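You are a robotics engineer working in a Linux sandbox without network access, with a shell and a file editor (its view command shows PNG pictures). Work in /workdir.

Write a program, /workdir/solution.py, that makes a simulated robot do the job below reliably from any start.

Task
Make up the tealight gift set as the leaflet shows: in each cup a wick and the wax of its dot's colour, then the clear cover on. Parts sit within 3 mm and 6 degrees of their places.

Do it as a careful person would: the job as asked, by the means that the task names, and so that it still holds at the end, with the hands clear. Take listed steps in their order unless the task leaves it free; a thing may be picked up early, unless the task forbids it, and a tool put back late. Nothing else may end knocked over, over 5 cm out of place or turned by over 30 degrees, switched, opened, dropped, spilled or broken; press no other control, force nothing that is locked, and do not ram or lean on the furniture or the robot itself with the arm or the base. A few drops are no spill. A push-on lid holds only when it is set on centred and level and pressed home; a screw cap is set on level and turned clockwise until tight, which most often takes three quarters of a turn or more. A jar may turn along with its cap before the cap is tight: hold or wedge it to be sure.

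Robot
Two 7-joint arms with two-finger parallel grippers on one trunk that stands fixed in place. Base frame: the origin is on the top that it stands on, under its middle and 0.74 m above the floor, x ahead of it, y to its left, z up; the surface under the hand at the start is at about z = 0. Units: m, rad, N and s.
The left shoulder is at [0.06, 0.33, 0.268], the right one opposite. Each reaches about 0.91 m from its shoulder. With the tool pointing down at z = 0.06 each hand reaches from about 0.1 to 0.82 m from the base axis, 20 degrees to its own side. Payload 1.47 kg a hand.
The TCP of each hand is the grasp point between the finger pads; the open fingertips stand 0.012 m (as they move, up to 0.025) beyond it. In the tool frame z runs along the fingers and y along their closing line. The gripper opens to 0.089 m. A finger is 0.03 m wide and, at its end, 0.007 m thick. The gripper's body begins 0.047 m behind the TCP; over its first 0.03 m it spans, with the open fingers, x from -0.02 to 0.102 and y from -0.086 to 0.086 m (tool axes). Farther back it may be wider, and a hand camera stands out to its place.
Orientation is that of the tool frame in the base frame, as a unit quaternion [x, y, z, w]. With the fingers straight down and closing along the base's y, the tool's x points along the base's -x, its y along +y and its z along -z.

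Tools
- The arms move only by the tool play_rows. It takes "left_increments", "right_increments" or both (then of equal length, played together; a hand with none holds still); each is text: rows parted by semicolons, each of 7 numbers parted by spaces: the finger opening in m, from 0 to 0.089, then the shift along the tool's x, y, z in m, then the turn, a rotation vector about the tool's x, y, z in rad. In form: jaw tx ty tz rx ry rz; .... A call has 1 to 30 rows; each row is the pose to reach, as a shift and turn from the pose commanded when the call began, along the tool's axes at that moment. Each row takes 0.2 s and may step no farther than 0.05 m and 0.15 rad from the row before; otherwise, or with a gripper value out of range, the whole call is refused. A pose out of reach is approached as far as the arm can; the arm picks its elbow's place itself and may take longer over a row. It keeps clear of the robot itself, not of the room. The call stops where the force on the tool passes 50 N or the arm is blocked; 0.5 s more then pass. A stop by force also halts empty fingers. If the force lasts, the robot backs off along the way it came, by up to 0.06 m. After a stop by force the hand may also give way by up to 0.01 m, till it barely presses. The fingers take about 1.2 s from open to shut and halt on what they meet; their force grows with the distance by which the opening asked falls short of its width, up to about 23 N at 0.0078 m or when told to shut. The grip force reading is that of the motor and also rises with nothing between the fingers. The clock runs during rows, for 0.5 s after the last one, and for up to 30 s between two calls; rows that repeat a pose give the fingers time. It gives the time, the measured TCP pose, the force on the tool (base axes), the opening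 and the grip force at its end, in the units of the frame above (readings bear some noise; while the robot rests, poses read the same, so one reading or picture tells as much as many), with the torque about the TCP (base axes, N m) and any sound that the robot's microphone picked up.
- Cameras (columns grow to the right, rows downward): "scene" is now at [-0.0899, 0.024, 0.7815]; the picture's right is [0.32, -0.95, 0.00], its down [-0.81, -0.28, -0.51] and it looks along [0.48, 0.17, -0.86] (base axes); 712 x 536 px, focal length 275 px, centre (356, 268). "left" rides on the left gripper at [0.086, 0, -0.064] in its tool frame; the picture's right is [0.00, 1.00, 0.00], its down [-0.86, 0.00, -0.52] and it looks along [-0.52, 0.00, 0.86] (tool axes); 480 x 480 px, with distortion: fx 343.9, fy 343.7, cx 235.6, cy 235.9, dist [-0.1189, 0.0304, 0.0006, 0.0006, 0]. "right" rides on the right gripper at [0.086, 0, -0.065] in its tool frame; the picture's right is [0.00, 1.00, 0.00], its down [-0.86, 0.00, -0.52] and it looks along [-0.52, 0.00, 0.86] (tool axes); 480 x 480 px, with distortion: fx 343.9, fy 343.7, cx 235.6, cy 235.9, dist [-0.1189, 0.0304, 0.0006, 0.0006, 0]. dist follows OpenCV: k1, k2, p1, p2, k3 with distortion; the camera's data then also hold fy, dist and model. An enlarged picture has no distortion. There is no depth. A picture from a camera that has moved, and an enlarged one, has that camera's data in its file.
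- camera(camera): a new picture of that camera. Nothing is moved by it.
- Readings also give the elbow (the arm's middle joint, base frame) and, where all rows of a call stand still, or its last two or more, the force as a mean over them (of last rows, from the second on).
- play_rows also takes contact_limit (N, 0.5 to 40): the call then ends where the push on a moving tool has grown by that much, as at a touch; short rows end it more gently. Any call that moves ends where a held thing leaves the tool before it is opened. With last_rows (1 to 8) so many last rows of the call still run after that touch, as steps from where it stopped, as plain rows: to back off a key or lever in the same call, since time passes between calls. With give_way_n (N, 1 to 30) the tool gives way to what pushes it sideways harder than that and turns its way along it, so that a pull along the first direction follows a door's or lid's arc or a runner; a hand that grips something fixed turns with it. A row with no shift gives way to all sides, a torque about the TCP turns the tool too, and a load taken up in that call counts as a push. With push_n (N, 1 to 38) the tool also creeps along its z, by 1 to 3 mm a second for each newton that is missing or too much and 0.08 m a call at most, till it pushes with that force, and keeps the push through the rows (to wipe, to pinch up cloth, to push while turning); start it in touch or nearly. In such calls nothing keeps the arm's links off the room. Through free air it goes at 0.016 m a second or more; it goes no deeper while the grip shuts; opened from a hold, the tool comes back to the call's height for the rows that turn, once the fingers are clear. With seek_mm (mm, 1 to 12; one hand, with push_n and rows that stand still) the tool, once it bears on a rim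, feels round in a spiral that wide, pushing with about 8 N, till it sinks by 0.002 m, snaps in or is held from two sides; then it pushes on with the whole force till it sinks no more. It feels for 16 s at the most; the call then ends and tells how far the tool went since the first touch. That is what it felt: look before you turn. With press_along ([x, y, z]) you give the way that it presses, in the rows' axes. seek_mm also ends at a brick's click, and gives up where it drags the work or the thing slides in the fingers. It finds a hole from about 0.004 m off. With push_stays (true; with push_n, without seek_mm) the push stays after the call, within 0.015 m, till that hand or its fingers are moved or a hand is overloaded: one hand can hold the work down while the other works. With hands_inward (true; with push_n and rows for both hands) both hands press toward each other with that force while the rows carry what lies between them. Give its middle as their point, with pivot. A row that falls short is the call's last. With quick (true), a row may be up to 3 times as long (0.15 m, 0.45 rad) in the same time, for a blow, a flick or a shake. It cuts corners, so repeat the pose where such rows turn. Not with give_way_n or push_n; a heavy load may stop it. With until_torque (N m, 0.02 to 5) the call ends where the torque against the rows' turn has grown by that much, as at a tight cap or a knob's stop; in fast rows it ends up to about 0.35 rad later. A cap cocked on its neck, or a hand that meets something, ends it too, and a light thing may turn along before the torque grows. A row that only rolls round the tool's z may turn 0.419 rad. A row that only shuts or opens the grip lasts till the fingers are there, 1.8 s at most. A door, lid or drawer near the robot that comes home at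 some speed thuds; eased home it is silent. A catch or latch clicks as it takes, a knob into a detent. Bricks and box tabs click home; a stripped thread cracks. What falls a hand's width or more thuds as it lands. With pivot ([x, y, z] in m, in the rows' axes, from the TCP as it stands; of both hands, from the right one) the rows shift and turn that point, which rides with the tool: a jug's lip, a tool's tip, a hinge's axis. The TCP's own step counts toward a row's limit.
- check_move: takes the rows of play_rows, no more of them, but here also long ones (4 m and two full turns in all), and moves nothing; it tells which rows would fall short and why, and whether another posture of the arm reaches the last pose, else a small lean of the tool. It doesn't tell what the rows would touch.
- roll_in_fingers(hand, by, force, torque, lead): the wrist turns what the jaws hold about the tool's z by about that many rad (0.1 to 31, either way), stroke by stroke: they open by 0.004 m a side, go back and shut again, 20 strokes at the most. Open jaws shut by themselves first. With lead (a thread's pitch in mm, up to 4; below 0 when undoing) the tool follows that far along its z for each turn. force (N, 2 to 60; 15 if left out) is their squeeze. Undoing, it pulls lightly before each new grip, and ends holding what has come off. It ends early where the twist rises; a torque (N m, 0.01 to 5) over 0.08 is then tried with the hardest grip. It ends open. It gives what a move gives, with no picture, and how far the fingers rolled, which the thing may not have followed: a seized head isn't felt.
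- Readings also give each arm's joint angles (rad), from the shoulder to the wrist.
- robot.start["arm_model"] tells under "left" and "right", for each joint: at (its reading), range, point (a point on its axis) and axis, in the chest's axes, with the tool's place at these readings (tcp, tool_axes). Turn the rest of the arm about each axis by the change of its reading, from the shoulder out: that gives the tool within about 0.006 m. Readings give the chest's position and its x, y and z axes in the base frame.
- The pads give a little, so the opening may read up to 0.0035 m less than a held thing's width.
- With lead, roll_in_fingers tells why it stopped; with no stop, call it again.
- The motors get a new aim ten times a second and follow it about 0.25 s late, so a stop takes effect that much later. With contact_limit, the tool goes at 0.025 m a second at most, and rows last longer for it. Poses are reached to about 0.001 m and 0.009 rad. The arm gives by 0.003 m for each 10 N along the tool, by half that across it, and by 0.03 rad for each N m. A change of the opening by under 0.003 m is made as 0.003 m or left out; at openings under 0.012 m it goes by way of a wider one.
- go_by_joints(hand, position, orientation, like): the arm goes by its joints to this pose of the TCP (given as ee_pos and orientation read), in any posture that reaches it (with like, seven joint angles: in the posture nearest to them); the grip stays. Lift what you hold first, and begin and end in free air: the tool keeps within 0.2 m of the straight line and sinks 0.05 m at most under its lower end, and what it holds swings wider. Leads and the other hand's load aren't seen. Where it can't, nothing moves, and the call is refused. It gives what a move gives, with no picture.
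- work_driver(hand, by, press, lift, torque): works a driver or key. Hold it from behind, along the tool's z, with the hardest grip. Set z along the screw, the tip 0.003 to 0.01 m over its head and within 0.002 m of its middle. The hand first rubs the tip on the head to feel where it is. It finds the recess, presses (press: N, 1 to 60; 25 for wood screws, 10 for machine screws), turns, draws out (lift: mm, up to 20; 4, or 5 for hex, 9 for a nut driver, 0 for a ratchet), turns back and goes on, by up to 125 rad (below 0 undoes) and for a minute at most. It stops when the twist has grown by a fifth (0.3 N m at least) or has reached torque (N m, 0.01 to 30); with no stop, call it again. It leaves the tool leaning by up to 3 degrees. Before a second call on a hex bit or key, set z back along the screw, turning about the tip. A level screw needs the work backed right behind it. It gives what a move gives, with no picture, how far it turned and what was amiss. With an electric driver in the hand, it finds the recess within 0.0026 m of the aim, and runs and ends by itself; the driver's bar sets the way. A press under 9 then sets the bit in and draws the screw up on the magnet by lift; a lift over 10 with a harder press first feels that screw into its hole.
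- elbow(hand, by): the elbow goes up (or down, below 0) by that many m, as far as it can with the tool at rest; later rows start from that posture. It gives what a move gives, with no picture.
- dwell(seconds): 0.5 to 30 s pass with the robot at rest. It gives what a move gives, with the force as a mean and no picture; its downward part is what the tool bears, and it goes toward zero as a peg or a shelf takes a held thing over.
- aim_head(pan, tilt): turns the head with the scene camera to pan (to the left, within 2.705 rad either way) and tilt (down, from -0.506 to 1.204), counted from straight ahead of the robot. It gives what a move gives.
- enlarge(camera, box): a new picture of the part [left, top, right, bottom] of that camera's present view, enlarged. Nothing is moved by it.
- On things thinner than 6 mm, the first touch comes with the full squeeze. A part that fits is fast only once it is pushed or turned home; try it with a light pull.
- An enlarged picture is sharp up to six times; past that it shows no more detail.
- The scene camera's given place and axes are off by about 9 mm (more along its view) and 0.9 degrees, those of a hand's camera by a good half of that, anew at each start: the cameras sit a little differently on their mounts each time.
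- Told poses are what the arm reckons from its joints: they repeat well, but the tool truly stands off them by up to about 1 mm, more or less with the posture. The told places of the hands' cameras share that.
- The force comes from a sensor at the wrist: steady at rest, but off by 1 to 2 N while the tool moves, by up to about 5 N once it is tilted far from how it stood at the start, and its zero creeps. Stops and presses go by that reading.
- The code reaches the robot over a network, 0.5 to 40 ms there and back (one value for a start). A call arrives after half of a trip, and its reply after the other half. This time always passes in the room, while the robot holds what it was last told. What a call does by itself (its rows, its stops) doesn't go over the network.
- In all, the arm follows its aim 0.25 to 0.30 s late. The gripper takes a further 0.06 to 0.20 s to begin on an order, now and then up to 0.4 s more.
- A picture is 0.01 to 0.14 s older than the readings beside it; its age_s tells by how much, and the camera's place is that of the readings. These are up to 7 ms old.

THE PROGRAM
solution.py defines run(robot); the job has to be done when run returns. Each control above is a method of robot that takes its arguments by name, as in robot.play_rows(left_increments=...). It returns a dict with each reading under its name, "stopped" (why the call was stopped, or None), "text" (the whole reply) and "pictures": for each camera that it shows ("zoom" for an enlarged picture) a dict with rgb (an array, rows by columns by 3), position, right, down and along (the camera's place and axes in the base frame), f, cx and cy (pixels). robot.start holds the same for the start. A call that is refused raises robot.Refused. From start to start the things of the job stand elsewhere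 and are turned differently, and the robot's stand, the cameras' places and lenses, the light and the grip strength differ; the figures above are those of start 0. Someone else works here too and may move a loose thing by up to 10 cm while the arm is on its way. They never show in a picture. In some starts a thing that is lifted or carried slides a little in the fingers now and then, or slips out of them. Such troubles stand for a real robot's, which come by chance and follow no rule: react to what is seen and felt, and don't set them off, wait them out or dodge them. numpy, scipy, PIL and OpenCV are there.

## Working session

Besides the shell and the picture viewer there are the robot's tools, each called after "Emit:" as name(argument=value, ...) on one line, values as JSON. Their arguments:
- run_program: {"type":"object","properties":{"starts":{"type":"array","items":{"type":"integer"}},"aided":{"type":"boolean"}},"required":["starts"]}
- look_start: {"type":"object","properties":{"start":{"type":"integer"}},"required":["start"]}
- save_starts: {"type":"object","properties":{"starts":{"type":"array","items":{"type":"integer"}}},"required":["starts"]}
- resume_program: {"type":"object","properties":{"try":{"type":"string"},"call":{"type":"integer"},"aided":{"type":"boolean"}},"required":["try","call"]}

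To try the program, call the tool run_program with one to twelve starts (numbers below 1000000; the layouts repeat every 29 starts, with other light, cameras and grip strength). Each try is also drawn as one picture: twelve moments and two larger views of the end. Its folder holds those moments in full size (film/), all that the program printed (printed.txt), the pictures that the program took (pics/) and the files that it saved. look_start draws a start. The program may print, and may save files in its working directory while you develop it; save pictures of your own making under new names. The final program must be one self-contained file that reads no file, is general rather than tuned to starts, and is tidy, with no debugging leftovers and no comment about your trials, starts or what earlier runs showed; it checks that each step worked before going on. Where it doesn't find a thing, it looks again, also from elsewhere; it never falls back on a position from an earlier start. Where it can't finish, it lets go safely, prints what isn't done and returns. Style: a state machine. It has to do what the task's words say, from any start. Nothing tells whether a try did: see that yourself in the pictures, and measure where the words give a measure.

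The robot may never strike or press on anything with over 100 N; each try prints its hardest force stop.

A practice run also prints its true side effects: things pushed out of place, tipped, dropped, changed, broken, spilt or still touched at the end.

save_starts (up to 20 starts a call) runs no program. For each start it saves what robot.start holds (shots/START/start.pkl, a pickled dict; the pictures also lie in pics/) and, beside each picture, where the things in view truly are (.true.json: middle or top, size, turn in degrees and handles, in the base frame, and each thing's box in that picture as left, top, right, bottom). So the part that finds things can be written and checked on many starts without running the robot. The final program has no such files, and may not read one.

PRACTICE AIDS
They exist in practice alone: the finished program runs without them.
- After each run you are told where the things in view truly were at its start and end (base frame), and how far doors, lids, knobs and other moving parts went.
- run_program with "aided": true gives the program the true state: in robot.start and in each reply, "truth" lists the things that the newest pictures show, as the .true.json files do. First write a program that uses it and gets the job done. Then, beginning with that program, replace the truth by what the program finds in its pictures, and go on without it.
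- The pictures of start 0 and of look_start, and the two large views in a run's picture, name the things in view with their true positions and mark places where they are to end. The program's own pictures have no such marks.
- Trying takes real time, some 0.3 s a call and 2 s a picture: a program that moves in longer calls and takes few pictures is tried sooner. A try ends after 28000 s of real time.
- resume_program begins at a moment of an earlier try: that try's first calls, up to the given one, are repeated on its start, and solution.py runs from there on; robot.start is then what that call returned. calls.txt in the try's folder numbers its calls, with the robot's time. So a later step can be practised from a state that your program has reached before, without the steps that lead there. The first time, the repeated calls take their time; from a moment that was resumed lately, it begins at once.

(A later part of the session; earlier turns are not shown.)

```bash
cd /workdir && sed -n 420,530p src/m_machine.py; cat src/k_arm.py
```

```text
        return self.carry

    def carry(self):
        """Brings the held part over its seat, and measures both in the same place."""
        seat = self.seat(self.step)
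        pose = self.planner.seating(seat, self.held)
        if pose.joints is None:
            return self.set_down
        view = self.view_from(self.planner.hovering(pose, seat, self.held, self.spheres()))
        holder, share = track_holder([view], self.scene.holder, self.scene.empty_pockets())
        self.note("holder", holder, share)
        require(share > 0.4, "the holder has been moved")
        self.scene.holder = holder
        box = view.box_round(self.load().middle, 0.05 if seat.kind == "cover" else 0.036)
        held = fit_held(self.snap_between_fingers(box), self.held)
        self.note("held", self.held, held)
        require(self.has_hold(), "the part slipped out")
        require(held.score > 0.5, "the part doesn't show clearly between the fingers", self.set_down)
        self.held = held
        return self.insert

    def insert(self):
        """Lowers the held part onto its seat and lets go."""
        arm, seat, (entry, push, short) = self.arm, self.seat(self.step), INSERTION[self.step[0]]
        axes = upright_along(self.load().up).T @ arm.axes
        if seat.kind == "cover":
            axes = rot("z", wrap(2 * (self.scene.holder[2] - flat_pose(self.load())[2])) / 2) @ axes
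        aim = place = seat.foot - axes @ self.held.foot
        fingers = hand_spheres(arm.width)
        short += max(PLATFORM_TOP - (place[2] + fingers[:, :3] @ axes[2] - fingers[:, 3]).min(), 0)
        if seat.kind in WAXES:
            tip = placed(self.scene.holder, self.scene.seated["wick", self.step[1]].top)
            aim = place + (tip - seat.foot) * [1, 1, 0]
        self.moved(arm.glide(aim + UP * (HOVER_LEVEL - seat.foot[2]), axes))
        for _ in range(2):
            self.moved(arm.glide(aim + UP * (entry + 0.005), axes, contact_limit=3))
        threaded = seat.kind not in WAXES or (arm.glide(aim + UP * (entry - 0.008), axes, step=0.003, contact_limit=push)
                                              and arm.glide(place + UP * (entry - 0.017), axes, step=0.003, contact_limit=push))
        if threaded:
            arm.glide(place - UP * 0.002, axes, step=0.003, contact_limit=push)
        self.note("inserted", arm.place - place, aim - place)
        for easing in ({"give_way_n": 2}, {"seek_mm": 4}) if seat.kind in ("cup", "cover") else ():
            if arm.place[2] - place[2] > short:
                arm.play(np.zeros((6, 6)), push_n=8, press_along=(-UP @ arm.axes).round(4).tolist(), **easing)
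                self.note("sought", easing, arm.place - place)
        require(self.has_hold(), "the part slipped out")
        require(arm.place[2] - place[2] < short, "the part doesn't go in", (self.carry, self.set_down)[self.setbacks[self.step] % 2])
        self.let_go()
        return self.verify

    def verify(self):
        """Checks that the part sits on its seat."""
        self.examine(self.step[1])
        require(self.step in self.scene.seated, "the part doesn't sit right")
        self.planner.shunned.clear()
        return self.choose

    def set_down(self):
        """Leaves the held part on a free spot, from where it can be taken anew."""
        pose = self.planner.setting_down(self.planner.rests(self.held.kind), self.held)
        require(pose.joints is not None, "there is no room to set the part down")
        self.note("set down", pose.place, pose.axes[:, 2], pose.cost, self.held.out_of(pose.place, pose.axes))
        self.travel(self.planner.beside(pose, UP * 0.05))
        self.moved(self.arm.glide(pose.place + UP * 0.012, pose.axes))
        self.arm.glide(pose.place - UP * 0.008, pose.axes, step=0.002, contact_limit=2)
        self.note("touched", self.arm.place - pose.place)
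        part = self.held.out_of(pose.place, pose.axes)
        self.let_go()
        if part.kind != "cover" and part.tilt < 0.8:
            part = Part(part.kind, np.r_[part.foot[:2], part.lowest])
        self.scene.loose.append(part)
        self.part = part
        self.relays[self.step] += 1
        require(self.relays[self.step] <= MOST_RELAYS, "the part can't be taken so that it goes on its seat", self.finish)
        return self.locate if self.step and part.kind == self.kind(self.step) else self.choose

    def recover(self, then):
        """Gets the hand clear after a setback."""
        if self.goal:
            self.planner.shunned.append(self.goal)
        if self.held and not self.has_hold():
            self.held, then = None, then if then == self.finish else self.survey
        if not self.held:
            self.arm.grip(min(max(self.arm.jaw, self.arm.width + 0.008), WIDE_OPEN))
        if self.arm.place[2] < 0.1:
            self.arm.shift(UP * 0.03)
            self.arm.shift(UP * 0.01 - 0.03 * self.arm.axes[:, 2])
        return then

    def finish(self):
        """Sets down what is still held and takes the hand away."""
        if self.held:
            self.set_down()
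        places, axes = np.array([[0.3, 0.3, 0.32]]), pointing(np.pi)[None]
        self.travel(self.planner.easiest(places, axes, np.zeros(1)))

    def note(self, *args):
        pass


def run(robot):
    Machine(robot).run()


# ---------------------------------------------------------------- the arm

DOWN = np.diag([-1.0, 1.0, -1.0])
WIDE_OPEN = 0.089


def pointing(yaw, lean=0.0):
    """Tool axes: straight down, leant about the closing line (camera side up if positive), turned."""
    return rot("z", yaw) @ rot("y", lean) @ DOWN


def fingertip(opening):
    """How far the fingertips stand beyond the TCP."""
    return np.interp(opening, [0, 0.02, 0.036, 0.045, 0.06, 0.089], [0.0241, 0.0251, 0.0245, 0.0234, 0.0208, 0.012])


def postures_between(a, b, shares):
    """Postures on the way from one to another, with the shoulder's three angles going the shortest way round."""
    ends = np.array([b, b * [1, -1, 1, 1, 1, 1, 1] + np.pi * np.array([1, 0, 1, 0, 0, 0, 0])])
    ways = np.c_[wrap(ends[:, :3] - a[:3]), ends[:, 3:] - a[3:]]
    return a + np.outer(shares, ways[(ways ** 2).sum(1).argmin()])


class Kinematics:
    """Closed-form model of a 7-joint arm with a ball shoulder, from the robot's own description."""

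    def __init__(self, start, hand):
        model = start["arm_model"][hand]
        chest = np.array(start["chest axes"]).T
        points = np.array(model["point"] + [model["tcp"]]) @ chest.T + start["chest position"]
        axes = np.array(model["axis"]) @ chest.T
        for i, angle in enumerate(model["at"]):
            back = turn(-angle * unit(axes[i]))
            points[i + 1:] = (points[i + 1:] - points[i]) @ back.T + points[i]
            axes[i + 1:] = axes[i + 1:] @ back.T
        self.shoulder = points[1]
        self.upper, self.fore, self.hand = np.diff(points[[1, 3, 5, 7]], axis=0) * [1, 0, 1]
        self.signs = np.sign(axes[:, 1] + axes[:, 2])
        self.limits = np.array(model["range"])

    def forward(self, joints):
        """TCP places, tool axes, elbows and wrists for rows of joint angles."""
        t = np.atleast_2d(joints) * self.signs
        upper = rot("z", t[:, 0]) @ rot("y", t[:, 1]) @ rot("z", t[:, 2])
        fore = upper @ rot("y", t[:, 3])
        hand = fore @ rot("z", t[:, 4]) @ rot("y", t[:, 5])
        elbow = self.shoulder + upper @ self.upper
        wrist = elbow + fore @ self.fore
        return wrist + hand @ self.hand, hand @ rot("z", t[:, 6] + np.pi), elbow, wrist

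    def postures(self, place, axes):
        """Rows of joint angles that reach a pose with the wrist bent its usual way, over the range of the last joint."""
        t7 = np.linspace(-2.6, 2.6, 161)
        hand = axes @ rot("z", -t7 - np.pi)
        reach = np.einsum("nji,nj->ni", hand, self.shoulder - place + hand @ self.hand)
        a, b = np.linalg.norm(self.upper), np.linalg.norm(self.fore)
        with np.errstate(invalid="ignore"):
            t4 = np.arccos(((reach ** 2).sum(1) - a * a - b * b) / (2 * a * b))
            t4 += np.arctan2(self.upper[0], self.upper[2]) - np.arctan2(self.fore[0], self.fore[2])
            back = -(rot("y", -np.nan_to_num(t4)) @ self.upper + self.fore)
            t6 = wrap(np.arccos(back[:, 2] / np.hypot(reach[:, 0], reach[:, 2])) - np.arctan2(reach[:, 0], reach[:, 2]))
        real = np.isfinite(t4 + t6)
        if not real.any():
            return np.zeros((0, 7))
        t4, t6, t7, hand, reach, back = (v[real] for v in (t4, t6, t7, hand, reach, back))
        mid = np.einsum("nij,nj->ni", rot("y", t6), reach)
        t5 = wrap(np.arctan2(back[:, 1], back[:, 0]) - np.arctan2(mid[:, 1], mid[:, 0]))
        upper = hand @ rot("y", -t6) @ rot("z", -t5) @ rot("y", -t4)
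        t1, t2 = np.arctan2(upper[:, 1, 2], upper[:, 0, 2]), np.arccos(np.clip(upper[:, 2, 2], -1, 1))
        t3 = np.arctan2(upper[:, 2, 1], -upper[:, 2, 0])
        q = np.vstack([np.c_[t1, t2, t3, t4, t5, t6, t7],
                       np.c_[wrap(t1 + np.pi), -t2, wrap(t3 + np.pi), t4, t5, t6, t7]]) * self.signs
        usual = (np.abs(q[:, 4]) < 1.5) & (q[:, 5] > 0.25) & (np.abs(q[:, 2]) < 1.6)
        return q[usual & ((q > self.limits[:, 0] + 0.02) & (q < self.limits[:, 1] - 0.02)).all(1)]

    def strain(self, q):
        """How awkward postures are: the elbow swung out or folded tight, twisted, or close to a joint's limit."""
        room = np.minimum(q - self.limits[:, 0], self.limits[:, 1] - q)
        swivel, folded = np.sin(q[:, 1]) * np.sin(q[:, 2]), np.maximum(1 - room[:, 3] / 0.22, 0)
        twist = 0.5 * q[:, 4] ** 2 + 0.2 * q[:, 2] ** 2 + 8 * np.maximum(np.abs(q[:, 6]) - 1.9, 0) ** 2
        return 10 * swivel ** 2 + 14 * folded ** 2 + twist + (0.03 / room).sum(1)

    def best(self, place, axes):
        """The easiest posture for a pose and its strain; (None, inf) if there is none."""
        q = self.postures(place, axes)
        if not len(q):
            return None, np.inf
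        strain = self.strain(q)
        return q[strain.argmin()], strain.min()


class Arm:
    """One arm's readings and elementary moves. A move returns whether it ran to its end."""

    def __init__(self, robot, hand):
        self.robot, self.hand, self.model = robot, hand, Kinematics(robot.start, hand)
        self.read(robot.start)
        self.jaw = min(self.width, WIDE_OPEN)

    def read(self, reply):
        self.place = np.array(reply[f"{self.hand}_ee_pos"])
        self.axes = Rotation.from_quat(reply[f"{self.hand}_orientation"]).as_matrix()
        self.joints, self.width = np.array(reply[f"{self.hand}_joint angles"]), reply[f"{self.hand}_grip_width"]
        return not reply.get("stopped")

    def easy_joints(self):
        """The easy posture that reaches the present pose with about the present roll."""
        options = self.model.postures(self.place, self.axes)
        if not len(options):
            return self.joints
        return options[(self.model.strain(options) + 3 * (options[:, 6] - self.joints[6]) ** 2).argmin()]

    def raise_elbow(self):
        """Brings the elbow up where it has sunk under that of the easy posture."""
        sunk = np.subtract(*self.model.forward([self.easy_joints(), self.joints])[2][:, 2])
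        if sunk > 0.025:
            self.read(self.robot.elbow(hand=self.hand, by=float(sunk)))

    def row_to(self, place, axes):
        return np.concatenate([(place - self.place) @ self.axes, Rotation.from_matrix(self.axes.T @ axes).as_rotvec()], -1)

    def play(self, rows, **options):
        text = ";".join(" ".join(f"{v:.6f}" for v in (self.jaw, *row)) for row in rows)
        return self.read(self.robot.play_rows(**{f"{self.hand}_increments": text}, **options))

    def glide(self, place, axes=None, step=0.025, **options):
        """Goes to a pose in a straight line."""
        row = self.row_to(place, self.axes if axes is None else axes)
        count = int(min(max(np.linalg.norm(row[:3]) / step, np.linalg.norm(row[3:]) / 0.1), 28)) + 1
        return self.play(np.outer(np.r_[1:count + 1, count] / count, row), **options)

    def shift(self, by, **options):
        return self.glide(self.place + by, **options)

    def follow(self, places, axes):
        """Goes through poses that lie a row's step apart."""
        for rows in np.array_split(np.arange(len(places)), len(places) // 25 + 1):
            if not self.play(self.row_to(places[rows], axes[rows])):
                return False
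            left = self.row_to(places[rows[-1]], axes[rows[-1]])
            if np.linalg.norm(left[:3]) > 0.01 or np.linalg.norm(left[3:]) > 0.035:
                return False
        return True

    def grip(self, opening):
        self.jaw = opening
        self.play(np.zeros((1, 6)))
        return self.play(np.zeros((2, 6)))

    def swing(self, joints):
        """Goes to a posture by the joints, on a way of the robot's choosing: for use high over the table."""
        place, axes = (v[0] for v in self.model.forward(joints)[:2])
        return self.read(self.robot.go_by_joints(hand=self.hand, position=place.tolist(), like=np.asarray(joints).tolist(),
                                                 orientation=Rotation.from_matrix(axes).as_quat().tolist()))
```

```bash
cd /workdir && cat src/a_head.py src/d_parts.py
```

```text
"""Makes up the tealight gift set: four cups, four wicks, four waxes, then the clear cover.

The left hand does the work and finds everything with its own camera, whose mount is
calibrated on the holder. Lengths are in metres, in the base frame unless noted.
"""
from collections import Counter, deque
from copy import copy
from dataclasses import dataclass, field, replace
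from functools import cached_property, partial
from itertools import combinations, product

import cv2
import numpy as np
from scipy import ndimage
from scipy.optimize import least_squares
from scipy.spatial.transform import Rotation

UP = np.array([0.0, 0.0, 1.0])

# Holder, in its own frame: x along the row of pockets, the dots on the -y side.
POCKET_X = 0.051 * (np.arange(4) - 1.5)
POCKET_RADIUS, POCKET_EDGE, POCKET_FLOOR = 0.0211, 0.0223, 0.016
DOT_Y, DOT_RADIUS, DOT_TOP = -0.0344, 0.0065, 0.016
BASE_OUTLINE, LEDGE_TOP = (0.110, -0.0418, 0.0319), 0.015
PLATFORM_OUTLINE, PLATFORM_TOP = (0.102, -0.024, 0.024), 0.0236

# Parts: half width and height. A wax goes by the name of its colour.
WAXES = ("pink", "purple", "teal", "cream")
SIZES = {"cup": (0.0202, 0.019), "wick": (0.0075, 0.038), "cover": (0.0268, 0.046),
         **{colour: (0.018, 0.024) for colour in WAXES}}
CUP_MOUTH, CUP_THROAT, CUP_FLOOR, CHAMFER = 0.0193, 0.0186, 0.003, 0.001
STEM_RADIUS, DISC_HEIGHT, COLLAR_RADIUS, COLLAR_TOP, HOLE_RADIUS = 0.0012, 0.0011, 0.00175, 0.005, 0.002
COVER_HALF_LENGTH, LABEL_HALF_LENGTH = 0.1045, 0.025
BOARD_TOP = 0.009

WORK_AREA = np.array([[0.05, -0.40], [0.64, 0.80]])


# ---------------------------------------------------------------- geometry

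def unit(v):
    return v / np.maximum(np.linalg.norm(v, axis=-1, keepdims=True), 1e-12)


def wrap(angle):
    return (angle + np.pi) % (2 * np.pi) - np.pi


def rot(axis, angle):
    v = np.zeros(np.shape(angle) + (3,))
    v[..., "xyz".index(axis)] = angle
    return Rotation.from_rotvec(v).as_matrix()


def turn(rotvec):
    return Rotation.from_rotvec(rotvec).as_matrix()


def grid(*ranges):
    return np.stack(np.meshgrid(*ranges, indexing="ij"), -1).reshape(-1, len(ranges))


def circle(centre, radius, count):
    """Points and tangents of a level circle."""
    a = np.linspace(0, 2 * np.pi, count, endpoint=False)
    return centre + radius * np.c_[np.cos(a), np.sin(a), 0 * a], np.c_[-np.sin(a), np.cos(a), 0 * a]


def segment(a, b, count):
    a, b = np.array(a, float), np.array(b, float)
    return a + (b - a) * np.linspace(0.06, 0.94, count)[:, None], np.tile(unit(b - a), (count, 1))


def rectangle(half_x, y0, y1, z):
    c = [(-half_x, y0, z), (half_x, y0, z), (half_x, y1, z), (-half_x, y1, z)]
    return join(segment(c[i], c[(i + 1) % 4], 12 if i % 2 else 28) for i in range(4))


def join(curves):
    return tuple(np.concatenate(part) for part in zip(*curves))


def frame_of(pose):
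    """Origin and axes of a flat thing at the pose (x, y, yaw), or (x, y, yaw, z)."""
    cos, sin = np.cos(pose[2]), np.sin(pose[2])
    return np.array([pose[0], pose[1], sum(pose[3:])]), np.array([[cos, -sin, 0], [sin, cos, 0], [0, 0, 1]])


def placed(pose, points):
    origin, axes = frame_of(pose)
    return np.asarray(points) @ axes.T + origin


def local(pose, points):
    origin, axes = frame_of(pose)
    return (points - origin) @ axes


def upright_along(axis):
    """The least turn that takes UP to each axis."""
    tilt = np.arccos(np.clip(axis[..., 2:], -1, 1))
    return turn(unit(np.cross(UP, axis) + [1e-9, 0, 0]) * tilt)


def tilted(tilts, count):
    """Axes of a part at each tilt, toward `count` directions."""
    tilt, way = grid(tilts, np.linspace(0, 2 * np.pi, count, endpoint=False)).T
    return upright_along(np.c_[np.sin(tilt) * np.cos(way), np.sin(tilt) * np.sin(way), np.cos(tilt)])


@dataclass(eq=False)
class Part:
    """A part's pose: the middle of its underside, and axes with z its up and x the way the cover's label reads."""
    kind: str
    foot: np.ndarray
    axes: np.ndarray = field(default_factory=lambda: np.eye(3))
    score: float = 0.0

    @property
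    def up(self):
        return self.axes[:, 2]

    @property
    def tilt(self):
        return np.arccos(np.clip(self.up[2], -1, 1))

    @property
    def top(self):
        return self.foot + self.up * SIZES[self.kind][1]

    @property
    def middle(self):
        return (self.foot + self.top) / 2

    @property
    def lowest(self):
        return self.foot[2] - foot_height(self.kind, self.axes)

    def shifted(self, by):
        return replace(self, foot=self.foot + by)

    def out_of(self, place, axes):
        """The same part, taken from the frame (place, axes) into the frame that this is given in."""
        return replace(self, foot=place + axes @ self.foot, axes=axes @ self.axes)

    def into(self, place, axes):
        return replace(self, foot=(self.foot - place) @ axes, axes=axes.T @ self.axes)


def hull_points(part):
    """Points whose hull holds a part, with a little to spare."""
    radius, height = SIZES[part.kind]
    if part.kind == "cover":
        points = grid(*(np.array([-1, 1]) * (half + 0.002) for half in (COVER_HALF_LENGTH, radius)), [0, height])
    else:
        points = np.vstack([circle(UP * z, radius + 0.002, 12)[0] for z in (-0.002, height)])
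    return points @ part.axes.T + part.foot


def foot_height(kind, axes):
    """Height of the foot over the lowest point, for parts with these axes."""
    (radius, height), (along, across, rise) = SIZES[kind], np.moveaxis(axes[..., 2, :], -1, 0)
    lean = np.hypot(along, across)
    sag = COVER_HALF_LENGTH * np.abs(along) + radius * np.abs(across) if kind == "cover" else radius * lean
    return np.maximum(sag, (STEM_RADIUS * lean if kind == "wick" else sag) - height * rise)


# ---------------------------------------------------------------- finding cups and waxes

MAP_STEP = 0.0025
FAINT = 0.3
RANDOM = np.random.default_rng(0)


def table_cells(area, step=MAP_STEP):
    """A grid of table points (x, y) over the area [low corner, high corner]."""
    return np.stack(np.meshgrid(*(np.arange(a, b, step) for a, b in area.T), indexing="ij"), -1)


def flatten(view, image, cells, z):
    """An image of the view laid onto the level z, and where that is seen."""
    pixels = view.project(np.dstack([cells, np.full(cells.shape[:2], z)]))
    return sample(image, pixels), view.shows(pixels)


def mosaic(views, images, cells, z, wanted=True):
    """The mean of the views' images laid onto the level z; 0 where no view sees it."""
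    total, count = np.zeros((2,) + cells.shape[:2], np.float32)
    for view, image in zip(views, images):
        corners = view.on_level(grid([0, view.size[0]], [0, view.size[1]]), z)[:, :2]
        near = wanted & ((cells >= corners.min(0)) & (cells <= corners.max(0))).all(2)
        pixels = view.project(np.c_[cells[near], np.full(near.sum(), z)])
        seen = view.shows(pixels)
        total[near] += sample(image, pixels) * seen
        count[near] += seen
    return total / np.maximum(count, 1)


def peaks(scores, cells, spacing, least, count):
    best = (scores >= least) & (scores == ndimage.maximum_filter(scores, int(spacing / MAP_STEP) | 1))
    found = []
    for point in cells[best][np.argsort(-scores[best])]:
        if len(found) < count and all(np.linalg.norm(point - other) > spacing / 2 for other in found):
            found.append(point)
    return found


def evidence(view, kind):
    """An image that rises by 1 or more from the table to a part of this kind."""
    if kind in WAXES[:3]:
        return view.tint / (-0.25 if kind == "teal" else 0.25)
    return view.warmth / -0.14


def round_spots(views, kind, area, count):
    """Table points where the views show a round patch that may be this kind of part."""
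    cells = table_cells(area)
    radius = SIZES[kind][0]
    inner, outer = (radius - 0.008, radius + (0.007 if kind == "cup" else 0.012))
    total, weight = np.zeros((2,) + cells.shape[:2])
    for view in views:
        image = (view.hues == WAXES.index(kind)).astype(np.float32) if kind in WAXES[:3] else evidence(view, kind)
        flat, seen = flatten(view, image, cells, 0.023)
        if kind not in WAXES[:3]:
            seen &= np.abs(flatten(view, view.tint, cells, 0.023)[0]) < 0.2
        flat = np.where(seen, flat, np.nan)
        for way in circle(0, 1, 12)[0][:, :2] / MAP_STEP:
            inside, outside = (ndimage.shift(flat, np.round(-way * r), order=0, cval=np.nan) for r in (inner, outer))
            known = np.isfinite(inside + outside)
            total += np.where(known, np.clip(inside - outside, -1, 1), 0)
            weight += known
    return peaks(total / (weight + 4), cells, 0.03, 0.35, count)


def rims(kind, feet, axes, eye, count=24):
    """Points, tangents and visibility of the upper and lower rim of cylinders, each rim as far as it is outline."""
    radius, height = SIZES[kind]
    outward, along = (v @ axes.transpose(0, 2, 1) for v in circle(0, 1, count))
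    up = axes[:, None, :, 2]
    low = feet[:, None] + radius * outward + CHAMFER * up
    high = low + (height - CHAMFER - (kind in WAXES) * CHAMFER) * up
    side_seen = ((eye - low) * outward).sum(2) > 0
    return ((high, along, side_seen != (((eye - high) * up).sum(2) > 0)),
            (low, along, side_seen != (((eye - low) * up).sum(2) < 0)))


def outline_contrast(view, image, kind, feet, axes, gap):
    """Sum of the evidence's fall across each pose's outline, and the number of points seen."""
    high, low = rims(kind, feet, axes, view.place)
    if kind == "cup":
        facing = ((view.place - high[0][:, :1]) * axes[:, None, :, 2]).sum(2) > 0.03
        points, tangents, visible = high[0], high[1], np.broadcast_to(facing, high[2].shape)
    else:
        points, tangents, visible = (np.concatenate(pair, 1) for pair in zip(high, low))
    pixels, across = normals(view, points, tangents)
    across *= np.sign(((pixels - pixels.mean(1, keepdims=True)) * across).sum(2, keepdims=True))
    across *= gap * view.scale(feet[0])
    seen = visible & view.shows(pixels + across)
    fall = np.clip(sample(image, pixels - across) - sample(image, pixels + across), -1, 2.5)
    fall = np.where(fall > 1, 0.9 + 0.1 * fall, fall)
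    if kind not in WAXES[:3]:
        fall *= np.abs(sample(view.tint, pixels - 2 * across)) < 0.2
    return (fall * seen).sum(1), seen.sum(1)


def hole_darkness(view, feet, axes):
    """How clearly a wax's hole shows in the middle of its top, from 0 to 1; and whether it is in sight."""
    tops = feet + axes[:, :, 2] * SIZES["cream"][1]
    ring = view.project(tops[:, None] + circle(0, 0.006, 6)[0] @ axes.transpose(0, 2, 1))
    depth = sample(view.light, ring).min(1) - sample(view.light, view.project(tops))
    seen = view.shows(ring).all(1) & ((unit(view.place - tops) * axes[:, :, 2]).sum(1) > 0.3)
    return np.clip(depth / 0.6, 0, 1) * seen, seen


def blotchiness(views, part):
    """How uneven the light is over a part's top: low for a wax, high for the mirror inside a cup."""
    rings = np.array([circle(UP * SIZES[part.kind][1], r, 24)[0] for r in np.arange(0.005, 0.0151, 0.002)])
    steps = []
    for view in views:
        pixels = view.project(rings @ part.axes.T + part.foot)
        if view.shows(pixels).all() and unit(view.place - part.top) @ part.up > 0.4:
            steps.append(np.abs(np.diff(sample(view.light, pixels), 2, axis=0)).mean())
    return np.median(steps) if steps else np.nan


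def colour_at(views, point):
    """The name of the colour that the views show round a point; cream stands for any pale one."""
    pixels = [view.project(circle(point, 0.004, 8)[0]) for view in views]
    tones = np.concatenate([sample(view.tones, p)[view.shows(p)] for view, p in zip(views, pixels)])
    return WAXES[hue_of(np.median(tones, 0))] if len(tones) else None


def has_colour(views, part):
    return part.kind not in WAXES or colour_at(views, part.middle + UP * 0.012) == part.kind


def looks_like(views, part):
    """Whether the views show a part's colour where it is, and tell a cup and the cream wax apart."""
    blotchy = blotchiness(views, part) if part.kind in ("cup", "cream") else np.nan
    return has_colour(views, part) and not (blotchy < 0.04 if part.kind == "cup" else blotchy > 0.04)


def afloat(kind, feet, axes):
    """By how much poses sink into the table or hang above a board."""
    lowest = feet[:, 2] - foot_height(kind, axes)
    return np.maximum(np.abs(lowest - BOARD_TOP / 2) - BOARD_TOP / 2 - 0.0015, 0)


def climb(kind, score, feet, axes, rounds, pivot=0.7):
    """Random search for the best pose. Each round is (sampling gap, shift, turn) and keeps the best few."""
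    lever = SIZES[kind][1] * pivot
    for gap, shift, twist in rounds:
        best = np.argsort(-score(feet, axes, gap))[:12].repeat(30)
        noise = RANDOM.normal(size=(2, len(best), 3)) * RANDOM.random((len(best), 1))
        noise[:, ::30] = 0
        held = feet[best] + axes[best, :, 2] * lever + noise[0] * shift
        axes = axes[best] @ turn(noise[1] * twist)
        feet = held - axes[:, :, 2] * lever
    scores = score(feet, axes, rounds[-1][0])
    return Part(kind, feet[scores.argmax()], axes[scores.argmax()], scores.max())


def resting(kind, spot, reach, step, axes, pivot):
    """Poses on the table or on a board, with the point `pivot` of the way up the axis near the spot."""
    offsets = grid(*[np.arange(-reach, reach + 1e-6, step)] * 2, [0, BOARD_TOP])
    feet = -axes[:, :, 2] * SIZES[kind][1] * pivot + np.r_[spot, 0]
    feet[:, 2] = foot_height(kind, axes)
    return (feet[:, None] + offsets).reshape(-1, 3), axes.repeat(len(offsets), 0)


def facing_views(views, spot):
    """The few views that show most of a spot."""
    ring = circle(np.r_[spot, 0.02], 0.025, 8)[0]
    shown = [view.shows(view.project(ring)).sum() * view.scale(ring[0]) ** 0.5 for view in views]
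    return [views[i] for i in np.argsort(shown)[::-1][:4] if shown[i] > 0.3 * max(shown)]


def fit_round(views, kind, spot):
    """The pose of a loose cup or wax near a spot, with a score of about 1 for a sure find."""
    views = facing_views(views, spot)
    if not views:
        return Part(kind, np.r_[spot, 0])
    images = [evidence(view, kind) for view in views]

    def score(feet, axes, gap):
        fall, seen = np.sum([outline_contrast(view, image, kind, feet, axes, gap)
                             for view, image in zip(views, images)], 0)
        total = fall / (np.maximum(seen, 36) + 4)
        if kind != "cup":
            dark, seen = np.sum([hole_darkness(view, feet, axes) for view in views], 0)
            total *= 1 - min(0.0004 / gap, 0.4) * (1 - dark / np.maximum(seen, 1))
        return total - 40 * afloat(kind, feet, axes) - 0.03 * np.sqrt(np.abs(1 - axes[:, 2, 2]))

    axes = np.concatenate([[np.eye(3)], tilted([0.4], 8), tilted([np.pi / 2], 12)])
    feet, axes = resting(kind, spot, 0.009, 0.003, axes, 1 if kind == "cup" else 0.5)
    rounds = [(0.004, 0.003, 0.2), (0.003, 0.002, 0.15), (0.002, 0.0015, 0.1), (0.0015, 0.001, 0.06),
              (0.001, 0.0007, 0.04), (0.001, 0.0005, 0.03), (0.001, 0.0003, 0.02)]
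    return climb(kind, score, feet, axes, rounds)
```

```bash
cd /workdir && cat src/c_holder.py src/e_edges.py
```

```text
# ---------------------------------------------------------------- the holder

DOTS = np.array([(x, DOT_Y, DOT_TOP) for x in POCKET_X])
POCKETS = np.array([(x, 0, POCKET_EDGE) for x in POCKET_X])


def coloured_dots(view):
    """The strongly coloured spots of a dot's size, as (hue index, point on the ledge's level)."""
    spots = []
    for hue in range(3):
        _, _, stats, middles = cv2.connectedComponentsWithStats((view.hues == hue).astype(np.uint8))
        for area, middle in zip(stats[1:, 4], middles[1:]):
            if area >= 15:
                point, right, below = view.on_level(middle + [[0, 0], [1, 0], [0, 1]], DOT_TOP)
                if 0.45 < area * np.cross(below - point, right - point)[2] / (np.pi * DOT_RADIUS ** 2) < 1.9:
                    spots.append((hue, point))
    return spots


def holder_likeness(view, pose):
    """How well a view shows four dots on a grey strip with the grey platform behind it, up to 1."""
    grey = [(x, DOT_Y, LEDGE_TOP) for x in (-0.1, -0.063, -0.051, -0.039, 0, 0.039, 0.051, 0.063, 0.1)]
    grey += [(x, y, PLATFORM_TOP) for x in (-0.1, -0.051, 0, 0.051, 0.1) for y in (-0.02, 0.02)]
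    pixels = view.project(placed(pose, np.vstack([DOTS, grey])))
    if not view.shows(pixels[:4]).all():
        return 0.0
    tones = sample(view.tones, pixels)
    strip = np.median(tones[4:13], 0)
    marked = np.linalg.norm(tones[:4] - strip, axis=1) > 0.18
    plain = (np.linalg.norm(tones[4:, :2] - strip[:2], axis=1) < 0.11)[view.shows(pixels[4:])]
    colours = len(set(hue_of(tones[:4])))
    return float(marked.all() and colours == 4 and np.abs(strip[:2]).sum() < 0.4) * plain.sum() / max(len(plain), 12)


def holder_guesses(view):
    """Poses of the holder that the dots in one view speak for, as (likeness, pose), best first."""
    guesses = []
    for (hue_a, a), (hue_b, b) in combinations(coloured_dots(view), 2):
        for i, j in product(range(4), repeat=2):
            gap = POCKET_X[j] - POCKET_X[i]
            if hue_a != hue_b and abs(gap) > 0.06 and abs(np.linalg.norm(b - a) / abs(gap) - 1) < 0.1:
                yaw = np.arctan2(*((b - a) / gap)[1::-1])
                pose = np.r_[((a + b - rot("z", yaw) @ (DOTS[i] + DOTS[j])) / 2)[:2], yaw]
                guesses.append((holder_likeness(view, pose), pose))
    return sorted((g for g in guesses if g[0] > 0.55), key=lambda g: -g[0])


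def find_holder(views):
    """The pose that most views agree on, or None."""
    guesses = [g for view in views for g in holder_guesses(view)[:3]]

    def support(guess):
        return guess[0] + sum(score for score, pose in guesses if np.linalg.norm(pose[:2] - guess[1][:2]) < 0.02
                              and abs(wrap(pose[2] - guess[1][2])) < 0.2)

    return max(guesses, key=support)[1] if guesses else None


def holder_curves(empty):
    """Points and tangents of the holder's edges in its own frame, given its empty pockets."""
    return join([circle(POCKETS[i], POCKET_RADIUS, 40) for i in empty] + [circle(dot, DOT_RADIUS, 24) for dot in DOTS]
                + [rectangle(*BASE_OUTLINE, LEDGE_TOP), rectangle(*PLATFORM_OUTLINE, PLATFORM_TOP)])


def track_holder(views, pose, empty, covered=False, reach=0.0025):
    """The holder's pose (x, y, yaw, z) near a known one, and the share of its edges that was found."""
    points, tangents = holder_curves(empty)
    fillings = [np.vstack([circle([POCKET_X[i], 0, z], 0.022, 12)[0] for z in (0.023, 0.04)]) for i in range(4) if i not in empty]
    for filling in [hull_points(Part("cover", UP * POCKET_FLOOR))] if covered else fillings:
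        views = [view.without(placed(pose, filling)) for view in views]

    def curves(x, _):
        return placed(x, points), tangents @ rot("z", x[2]).T, np.ones(len(points), bool)

    return fit_edges(views, curves, pose, (reach, 0.0012, 0.0006, 0.0005), [0, 0, 0, 300])


def finger_curves(opening):
    """Points and tangents of the fingers' outlines, in the tool frame."""
    lines = (((0.015, 0.003, 0.0016), (0.015, 0.006, 0.0016)), ((0.015, 0.0073, 0.005), (0.015, 0.0073, 0.014)),
             ((-0.015, 0.0001, 0.007), (-0.015, 0.0001, 0.019)), ((0.012, 0, 0.0016), (-0.01, 0, 0.0016)))
    return join(segment(*((x, side * (opening / 2 + y), fingertip(opening) - z) for x, y, z in line), 80)
                for side, line in product((-1, 1), lines))


def calibrate(views, fingers, opening, mount, pose):
    """Fits the camera's mount (in place) and the holder's pose to views of the empty holder and one of the fingers."""
    spots = []
    for view in views:
        for _, point in coloured_dots(view):
            gaps = np.linalg.norm(placed(pose, DOTS) - point, axis=1)
            if gaps.min() < 0.023:
                spots.append((view, gaps.argmin(), view.project(point)))
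    if len(spots) < 8:
        return pose, 0.0
    stiffness = np.r_[0, 0, 0, np.full(3, 1 / 0.006), np.full(3, 1 / 0.015)]

    def dot_misses(x):
        mount[:] = x[3:]
        dots = placed(x[:3], DOTS)
        return np.r_[np.arcsinh(np.concatenate([view.project(dots[i]) - pixel for view, i, pixel in spots])), stiffness * x]

    def curves(x, view):
        mount[:] = x[3:]
        points, tangents = finger_shape if view is fingers else (placed(x[:3], shape[0]), shape[1] @ rot("z", x[2]).T)
        return points, tangents, np.ones(len(points), bool)

    shape, finger_shape = holder_curves(range(4)), finger_curves(opening)
    x = least_squares(dot_misses, np.r_[pose, np.zeros(6)], x_scale=1e-2).x
    x, _ = fit_edges(views, curves, x, (0.002, 0.001), stiffness)
    x, share = fit_edges([*views, fingers], curves, x, (0.002, 0.001, 0.0007), stiffness)
    mount[:] = x[3:]
    return x[:3], share


# ---------------------------------------------------------------- parts by their edges

def stem_outline(feet, up, eye):
    """Points, tangents and visibility of the outlines of wicks' stems: the rounded tip and the two sides."""
    tip = feet + up * (SIZES["wick"][1] - STEM_RADIUS)
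    side = unit(np.cross(up, tip - eye))
    onward = unit(np.cross(tip - eye, side))
    angle, level = np.linspace(-1, 1, 5)[:, None, None], np.linspace(COLLAR_TOP + 0.001, 0.036, 12)[:, None, None]
    points = np.vstack([tip + STEM_RADIUS * (np.cos(angle) * onward + np.sin(angle) * side),
                        feet + level * up + STEM_RADIUS * side, feet + level * up - STEM_RADIUS * side])
    tangents = np.vstack([np.cos(angle) * side - np.sin(angle) * onward, np.tile(up, (2 * len(level), 1, 1))])
    return points.swapaxes(0, 1), tangents.swapaxes(0, 1), np.ones((len(feet), len(points)), bool)


COVER_HALVES = np.array([COVER_HALF_LENGTH, SIZES["cover"][0], SIZES["cover"][1] / 2])
# Points on the cover's twelve edges, clear of the label, as shares of its half sizes from its middle.
COVER_EDGES = np.vstack([grid(np.outer([-1, 1], np.linspace(0.33, 0.93, 5)).ravel(), [-1, 1], [-1, 1]),
                         grid([-1, 1], np.linspace(-0.75, 0.75, 6), [-1, 1]), grid([-1, 1], [-1, 1], np.linspace(-0.75, 0.75, 6))])


def cover_outline(feet, axes, eye):
    """Points and tangents of the edges of covers, and which of them are outline."""
    middles, sides = feet + axes[:, :, 2] * COVER_HALVES[2], np.trunc(COVER_EDGES)
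    facing = np.einsum("ni,nij->nj", eye - middles, axes)[:, None] * sides > COVER_HALVES
    points, tangents = (v @ axes.transpose(0, 2, 1) for v in (COVER_EDGES * COVER_HALVES, 1 - np.abs(sides)))
    return points + middles[:, None], tangents, facing.sum(2) == 1


def part_curves(kind, feet, axes, eye):
    """Points, tangents and visibility of the edges that parts at these poses show to the eye."""
    radius, height = SIZES[kind]
    facing = (((eye - feet) * axes[:, :, 2]).sum(1) > height * (kind != "wick"))[:, None]

    def posed(curve, visible=True):
        points, tangents = (v @ axes.transpose(0, 2, 1) for v in curve)
        return points + feet[:, None], tangents, np.broadcast_to(visible, points.shape[:2])

    if kind == "cover":
        label = [segment((x, -radius, height), (x, radius, height), 16) for x in (-LABEL_HALF_LENGTH, LABEL_HALF_LENGTH)]
        squarely, outline = (unit(eye - feet) * axes[:, :, 2]).sum(1, keepdims=True) > 0.55, cover_outline(feet, axes, eye)
        return join_rows([posed(join([rectangle(COVER_HALF_LENGTH, -radius, radius, height), *label]), squarely),
                          (*outline[:2], outline[2] & ~squarely)])
    if kind == "wick":
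        def ring(level, ring_radius, count, whole=False):
            points, tangents, _ = posed(circle(UP * level, ring_radius, count))
            return points, tangents, whole | (((eye - points) * (points - points.mean(1, keepdims=True))).sum(2) > 0)

        return join_rows([ring(DISC_HEIGHT, radius, 32, facing), ring(0, radius, 16, ~facing), ring(COLLAR_TOP, COLLAR_RADIUS, 12),
                          ring(DISC_HEIGHT, COLLAR_RADIUS, 12), stem_outline(feet, axes[:, :, 2], eye)])
    high, low = rims(kind, feet, axes, eye, 48)
    outward = unit(high[0] - high[0].mean(1, keepdims=True))
    if kind == "cup":
        mouth, throat = posed(circle(UP * height, CUP_MOUTH, 48)), posed(circle(UP * (height - CHAMFER), CUP_THROAT, 48))
        bevel_seen = ((eye - high[0]) * (0.65 * axes[:, None, :, 2] - outward)).sum(2, keepdims=True) > 0
        inner = np.where(bevel_seen, throat[0], mouth[0]), mouth[1], mouth[2] & facing
        return join_rows([(*high[:2], high[2] | facing), inner, low])
    side_seen = ((eye - high[0]) * outward).sum(2) > 0
    bevel_seen = ((eye - high[0]) * (outward + axes[:, None, :, 2])).sum(2) > 0
    return join_rows([posed(circle(UP * height, radius - CHAMFER, 48), facing & (side_seen | ~bevel_seen)),
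                      posed(circle(UP * height, HOLE_RADIUS, 16), facing), (*high[:2], bevel_seen), low])


def join_rows(curves):
    return tuple(np.concatenate(part, 1) for part in zip(*curves))


def edge_contrast(view, kind, feet, axes, gap):
    """Sum of the change of tone across each pose's edges, at most 1 a point, and the number of points seen."""
    points, tangents, visible = part_curves(kind, feet, axes, view.place)
    pixels, across = normals(view, points, tangents)
    across *= gap * view.scale(feet[0])
    seen = visible & view.shows(pixels) & (points[..., 2] > view.floor)
    change = np.linalg.norm((sample(view.tones, pixels + across) - sample(view.tones, pixels - across)) * EDGE_GAIN, axis=2)
    return (np.tanh(change / 0.25) * seen).sum(1), seen.sum(1)


def nudged(part, x, pivot):
    """A part shifted by x[:3] and turned by x[3:] about a pivot."""
    twist = turn(x[3:])
    return replace(part, foot=pivot + x[:3] + twist @ (part.foot - pivot), axes=twist @ part.axes)


def refine(views, part, reaches, stiffness):
    """A part's pose fitted to its edges; its score becomes the share of them that was found."""
    def curves(x, view):
        moved = nudged(part, x, part.top)
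        return [v[0] for v in part_curves(part.kind, moved.foot[None], moved.axes[None], view.place)]

    x, share = fit_edges(views, curves, np.zeros(6), reaches, stiffness)
    return replace(nudged(part, x, part.top), score=share)


def edge_likeness(views, kind, feet, axes, gap):
    change, seen = np.sum([edge_contrast(view, kind, feet, axes, gap) for view in views], 0)
    return change / (seen + 8)


def refit(views, guess, shift, twist):
    """A part's pose by its edges alone, within about `shift` and `twist` of a guess; a sure find scores over 0.5."""
    def score(feet, axes, gap):
        strayed = np.linalg.norm(feet - guess.foot, axis=1) / shift + np.linalg.norm(axes[:, :, 2] - guess.up, axis=1) / twist
        return edge_likeness(views, guess.kind, feet, axes, gap) - 0.02 * strayed

    moves = RANDOM.uniform(-1, 1, (2, 2000, 3))
    rounds = [(max(shift * k / 2, 0.0004), shift * k, twist * k) for k in (0.6, 0.35, 0.2, 0.1)]
    found = climb(guess.kind, score, guess.foot + moves[0] * shift, turn(moves[1] * twist) @ guess.axes, rounds)
    fits = [refine(views, part, (0.0007, 0.0004, 0.0003), np.array([30, 30, 100, 2, 2, 2])) for part in (guess, found)]
    best = max(fits, key=lambda part: score(part.foot[None], part.axes[None], 0.0004)[0])
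    return replace(best, score=edge_likeness(views, best.kind, best.foot[None], best.axes[None], 0.0004)[0])


def level_shift(view, part, reach):
    """The level shift that best lays a part on its edges in one view, and how much like it the view then looks."""
    best = np.zeros(3)
    for step, gap in ((reach / 5, 0.001), (reach / 15, 0.0005), (reach / 50, 0.0004)):
        shifts = best + grid(*[np.arange(-5, 6) * step] * 2, [0])
        scores = edge_likeness([view], part.kind, part.foot + shifts, np.tile(part.axes, (len(shifts), 1, 1)), gap)
        best = shifts[(scores - 8 * np.linalg.norm(shifts, axis=1)).argmax()]
    return best, scores.max()


def fit_held(view, expected):
    """The pose of a part between the fingers, in the tool frame: it can only slide and swing in the pads' plane."""
    def scores(feet, axes, gap):
        strayed = np.linalg.norm((feet - expected.foot) * [2, 2, 1], axis=1) + 0.02 * np.linalg.norm(axes[:, :, 2] - expected.up, axis=1)
        return edge_likeness([view], expected.kind, feet, axes, gap) - 0.1 * np.sqrt(strayed / 0.01)

    steps = np.arange(-6, 6.1) * 0.0015
    swing = np.arange(-6, 6.1) * (0.02 if expected.kind == "cover" else 0.07)
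    moves = grid(steps, [0], steps + 0.003, [0], swing, [0])
    twists = turn(moves[:, 3:])
    rough = scores(expected.top + moves[:, :3] + twists @ (expected.foot - expected.top), twists @ expected.axes, 0.0008)
    stiffness = np.array([200, 1000, 100, 20, 5, 20] if expected.kind == "wick" else [30, 30, 30, 20, 1, 1])

    def best_of(starts):
        fits = [refine([view], part, (0.0008, 0.0004, 0.0003), stiffness) for part in starts]
        return max(fits, key=lambda part: scores(part.foot[None], part.axes[None], 0.0003)[0] + part.score / 2)

    part = best_of([expected] + [nudged(expected, moves[i], expected.top) for i in np.argsort(-rough)[:2]])
    ray = unit(part.top - view.place)
    return best_of(replace(part, foot=part.foot + ray * step) for step in (0, -0.003, 0.003))
```

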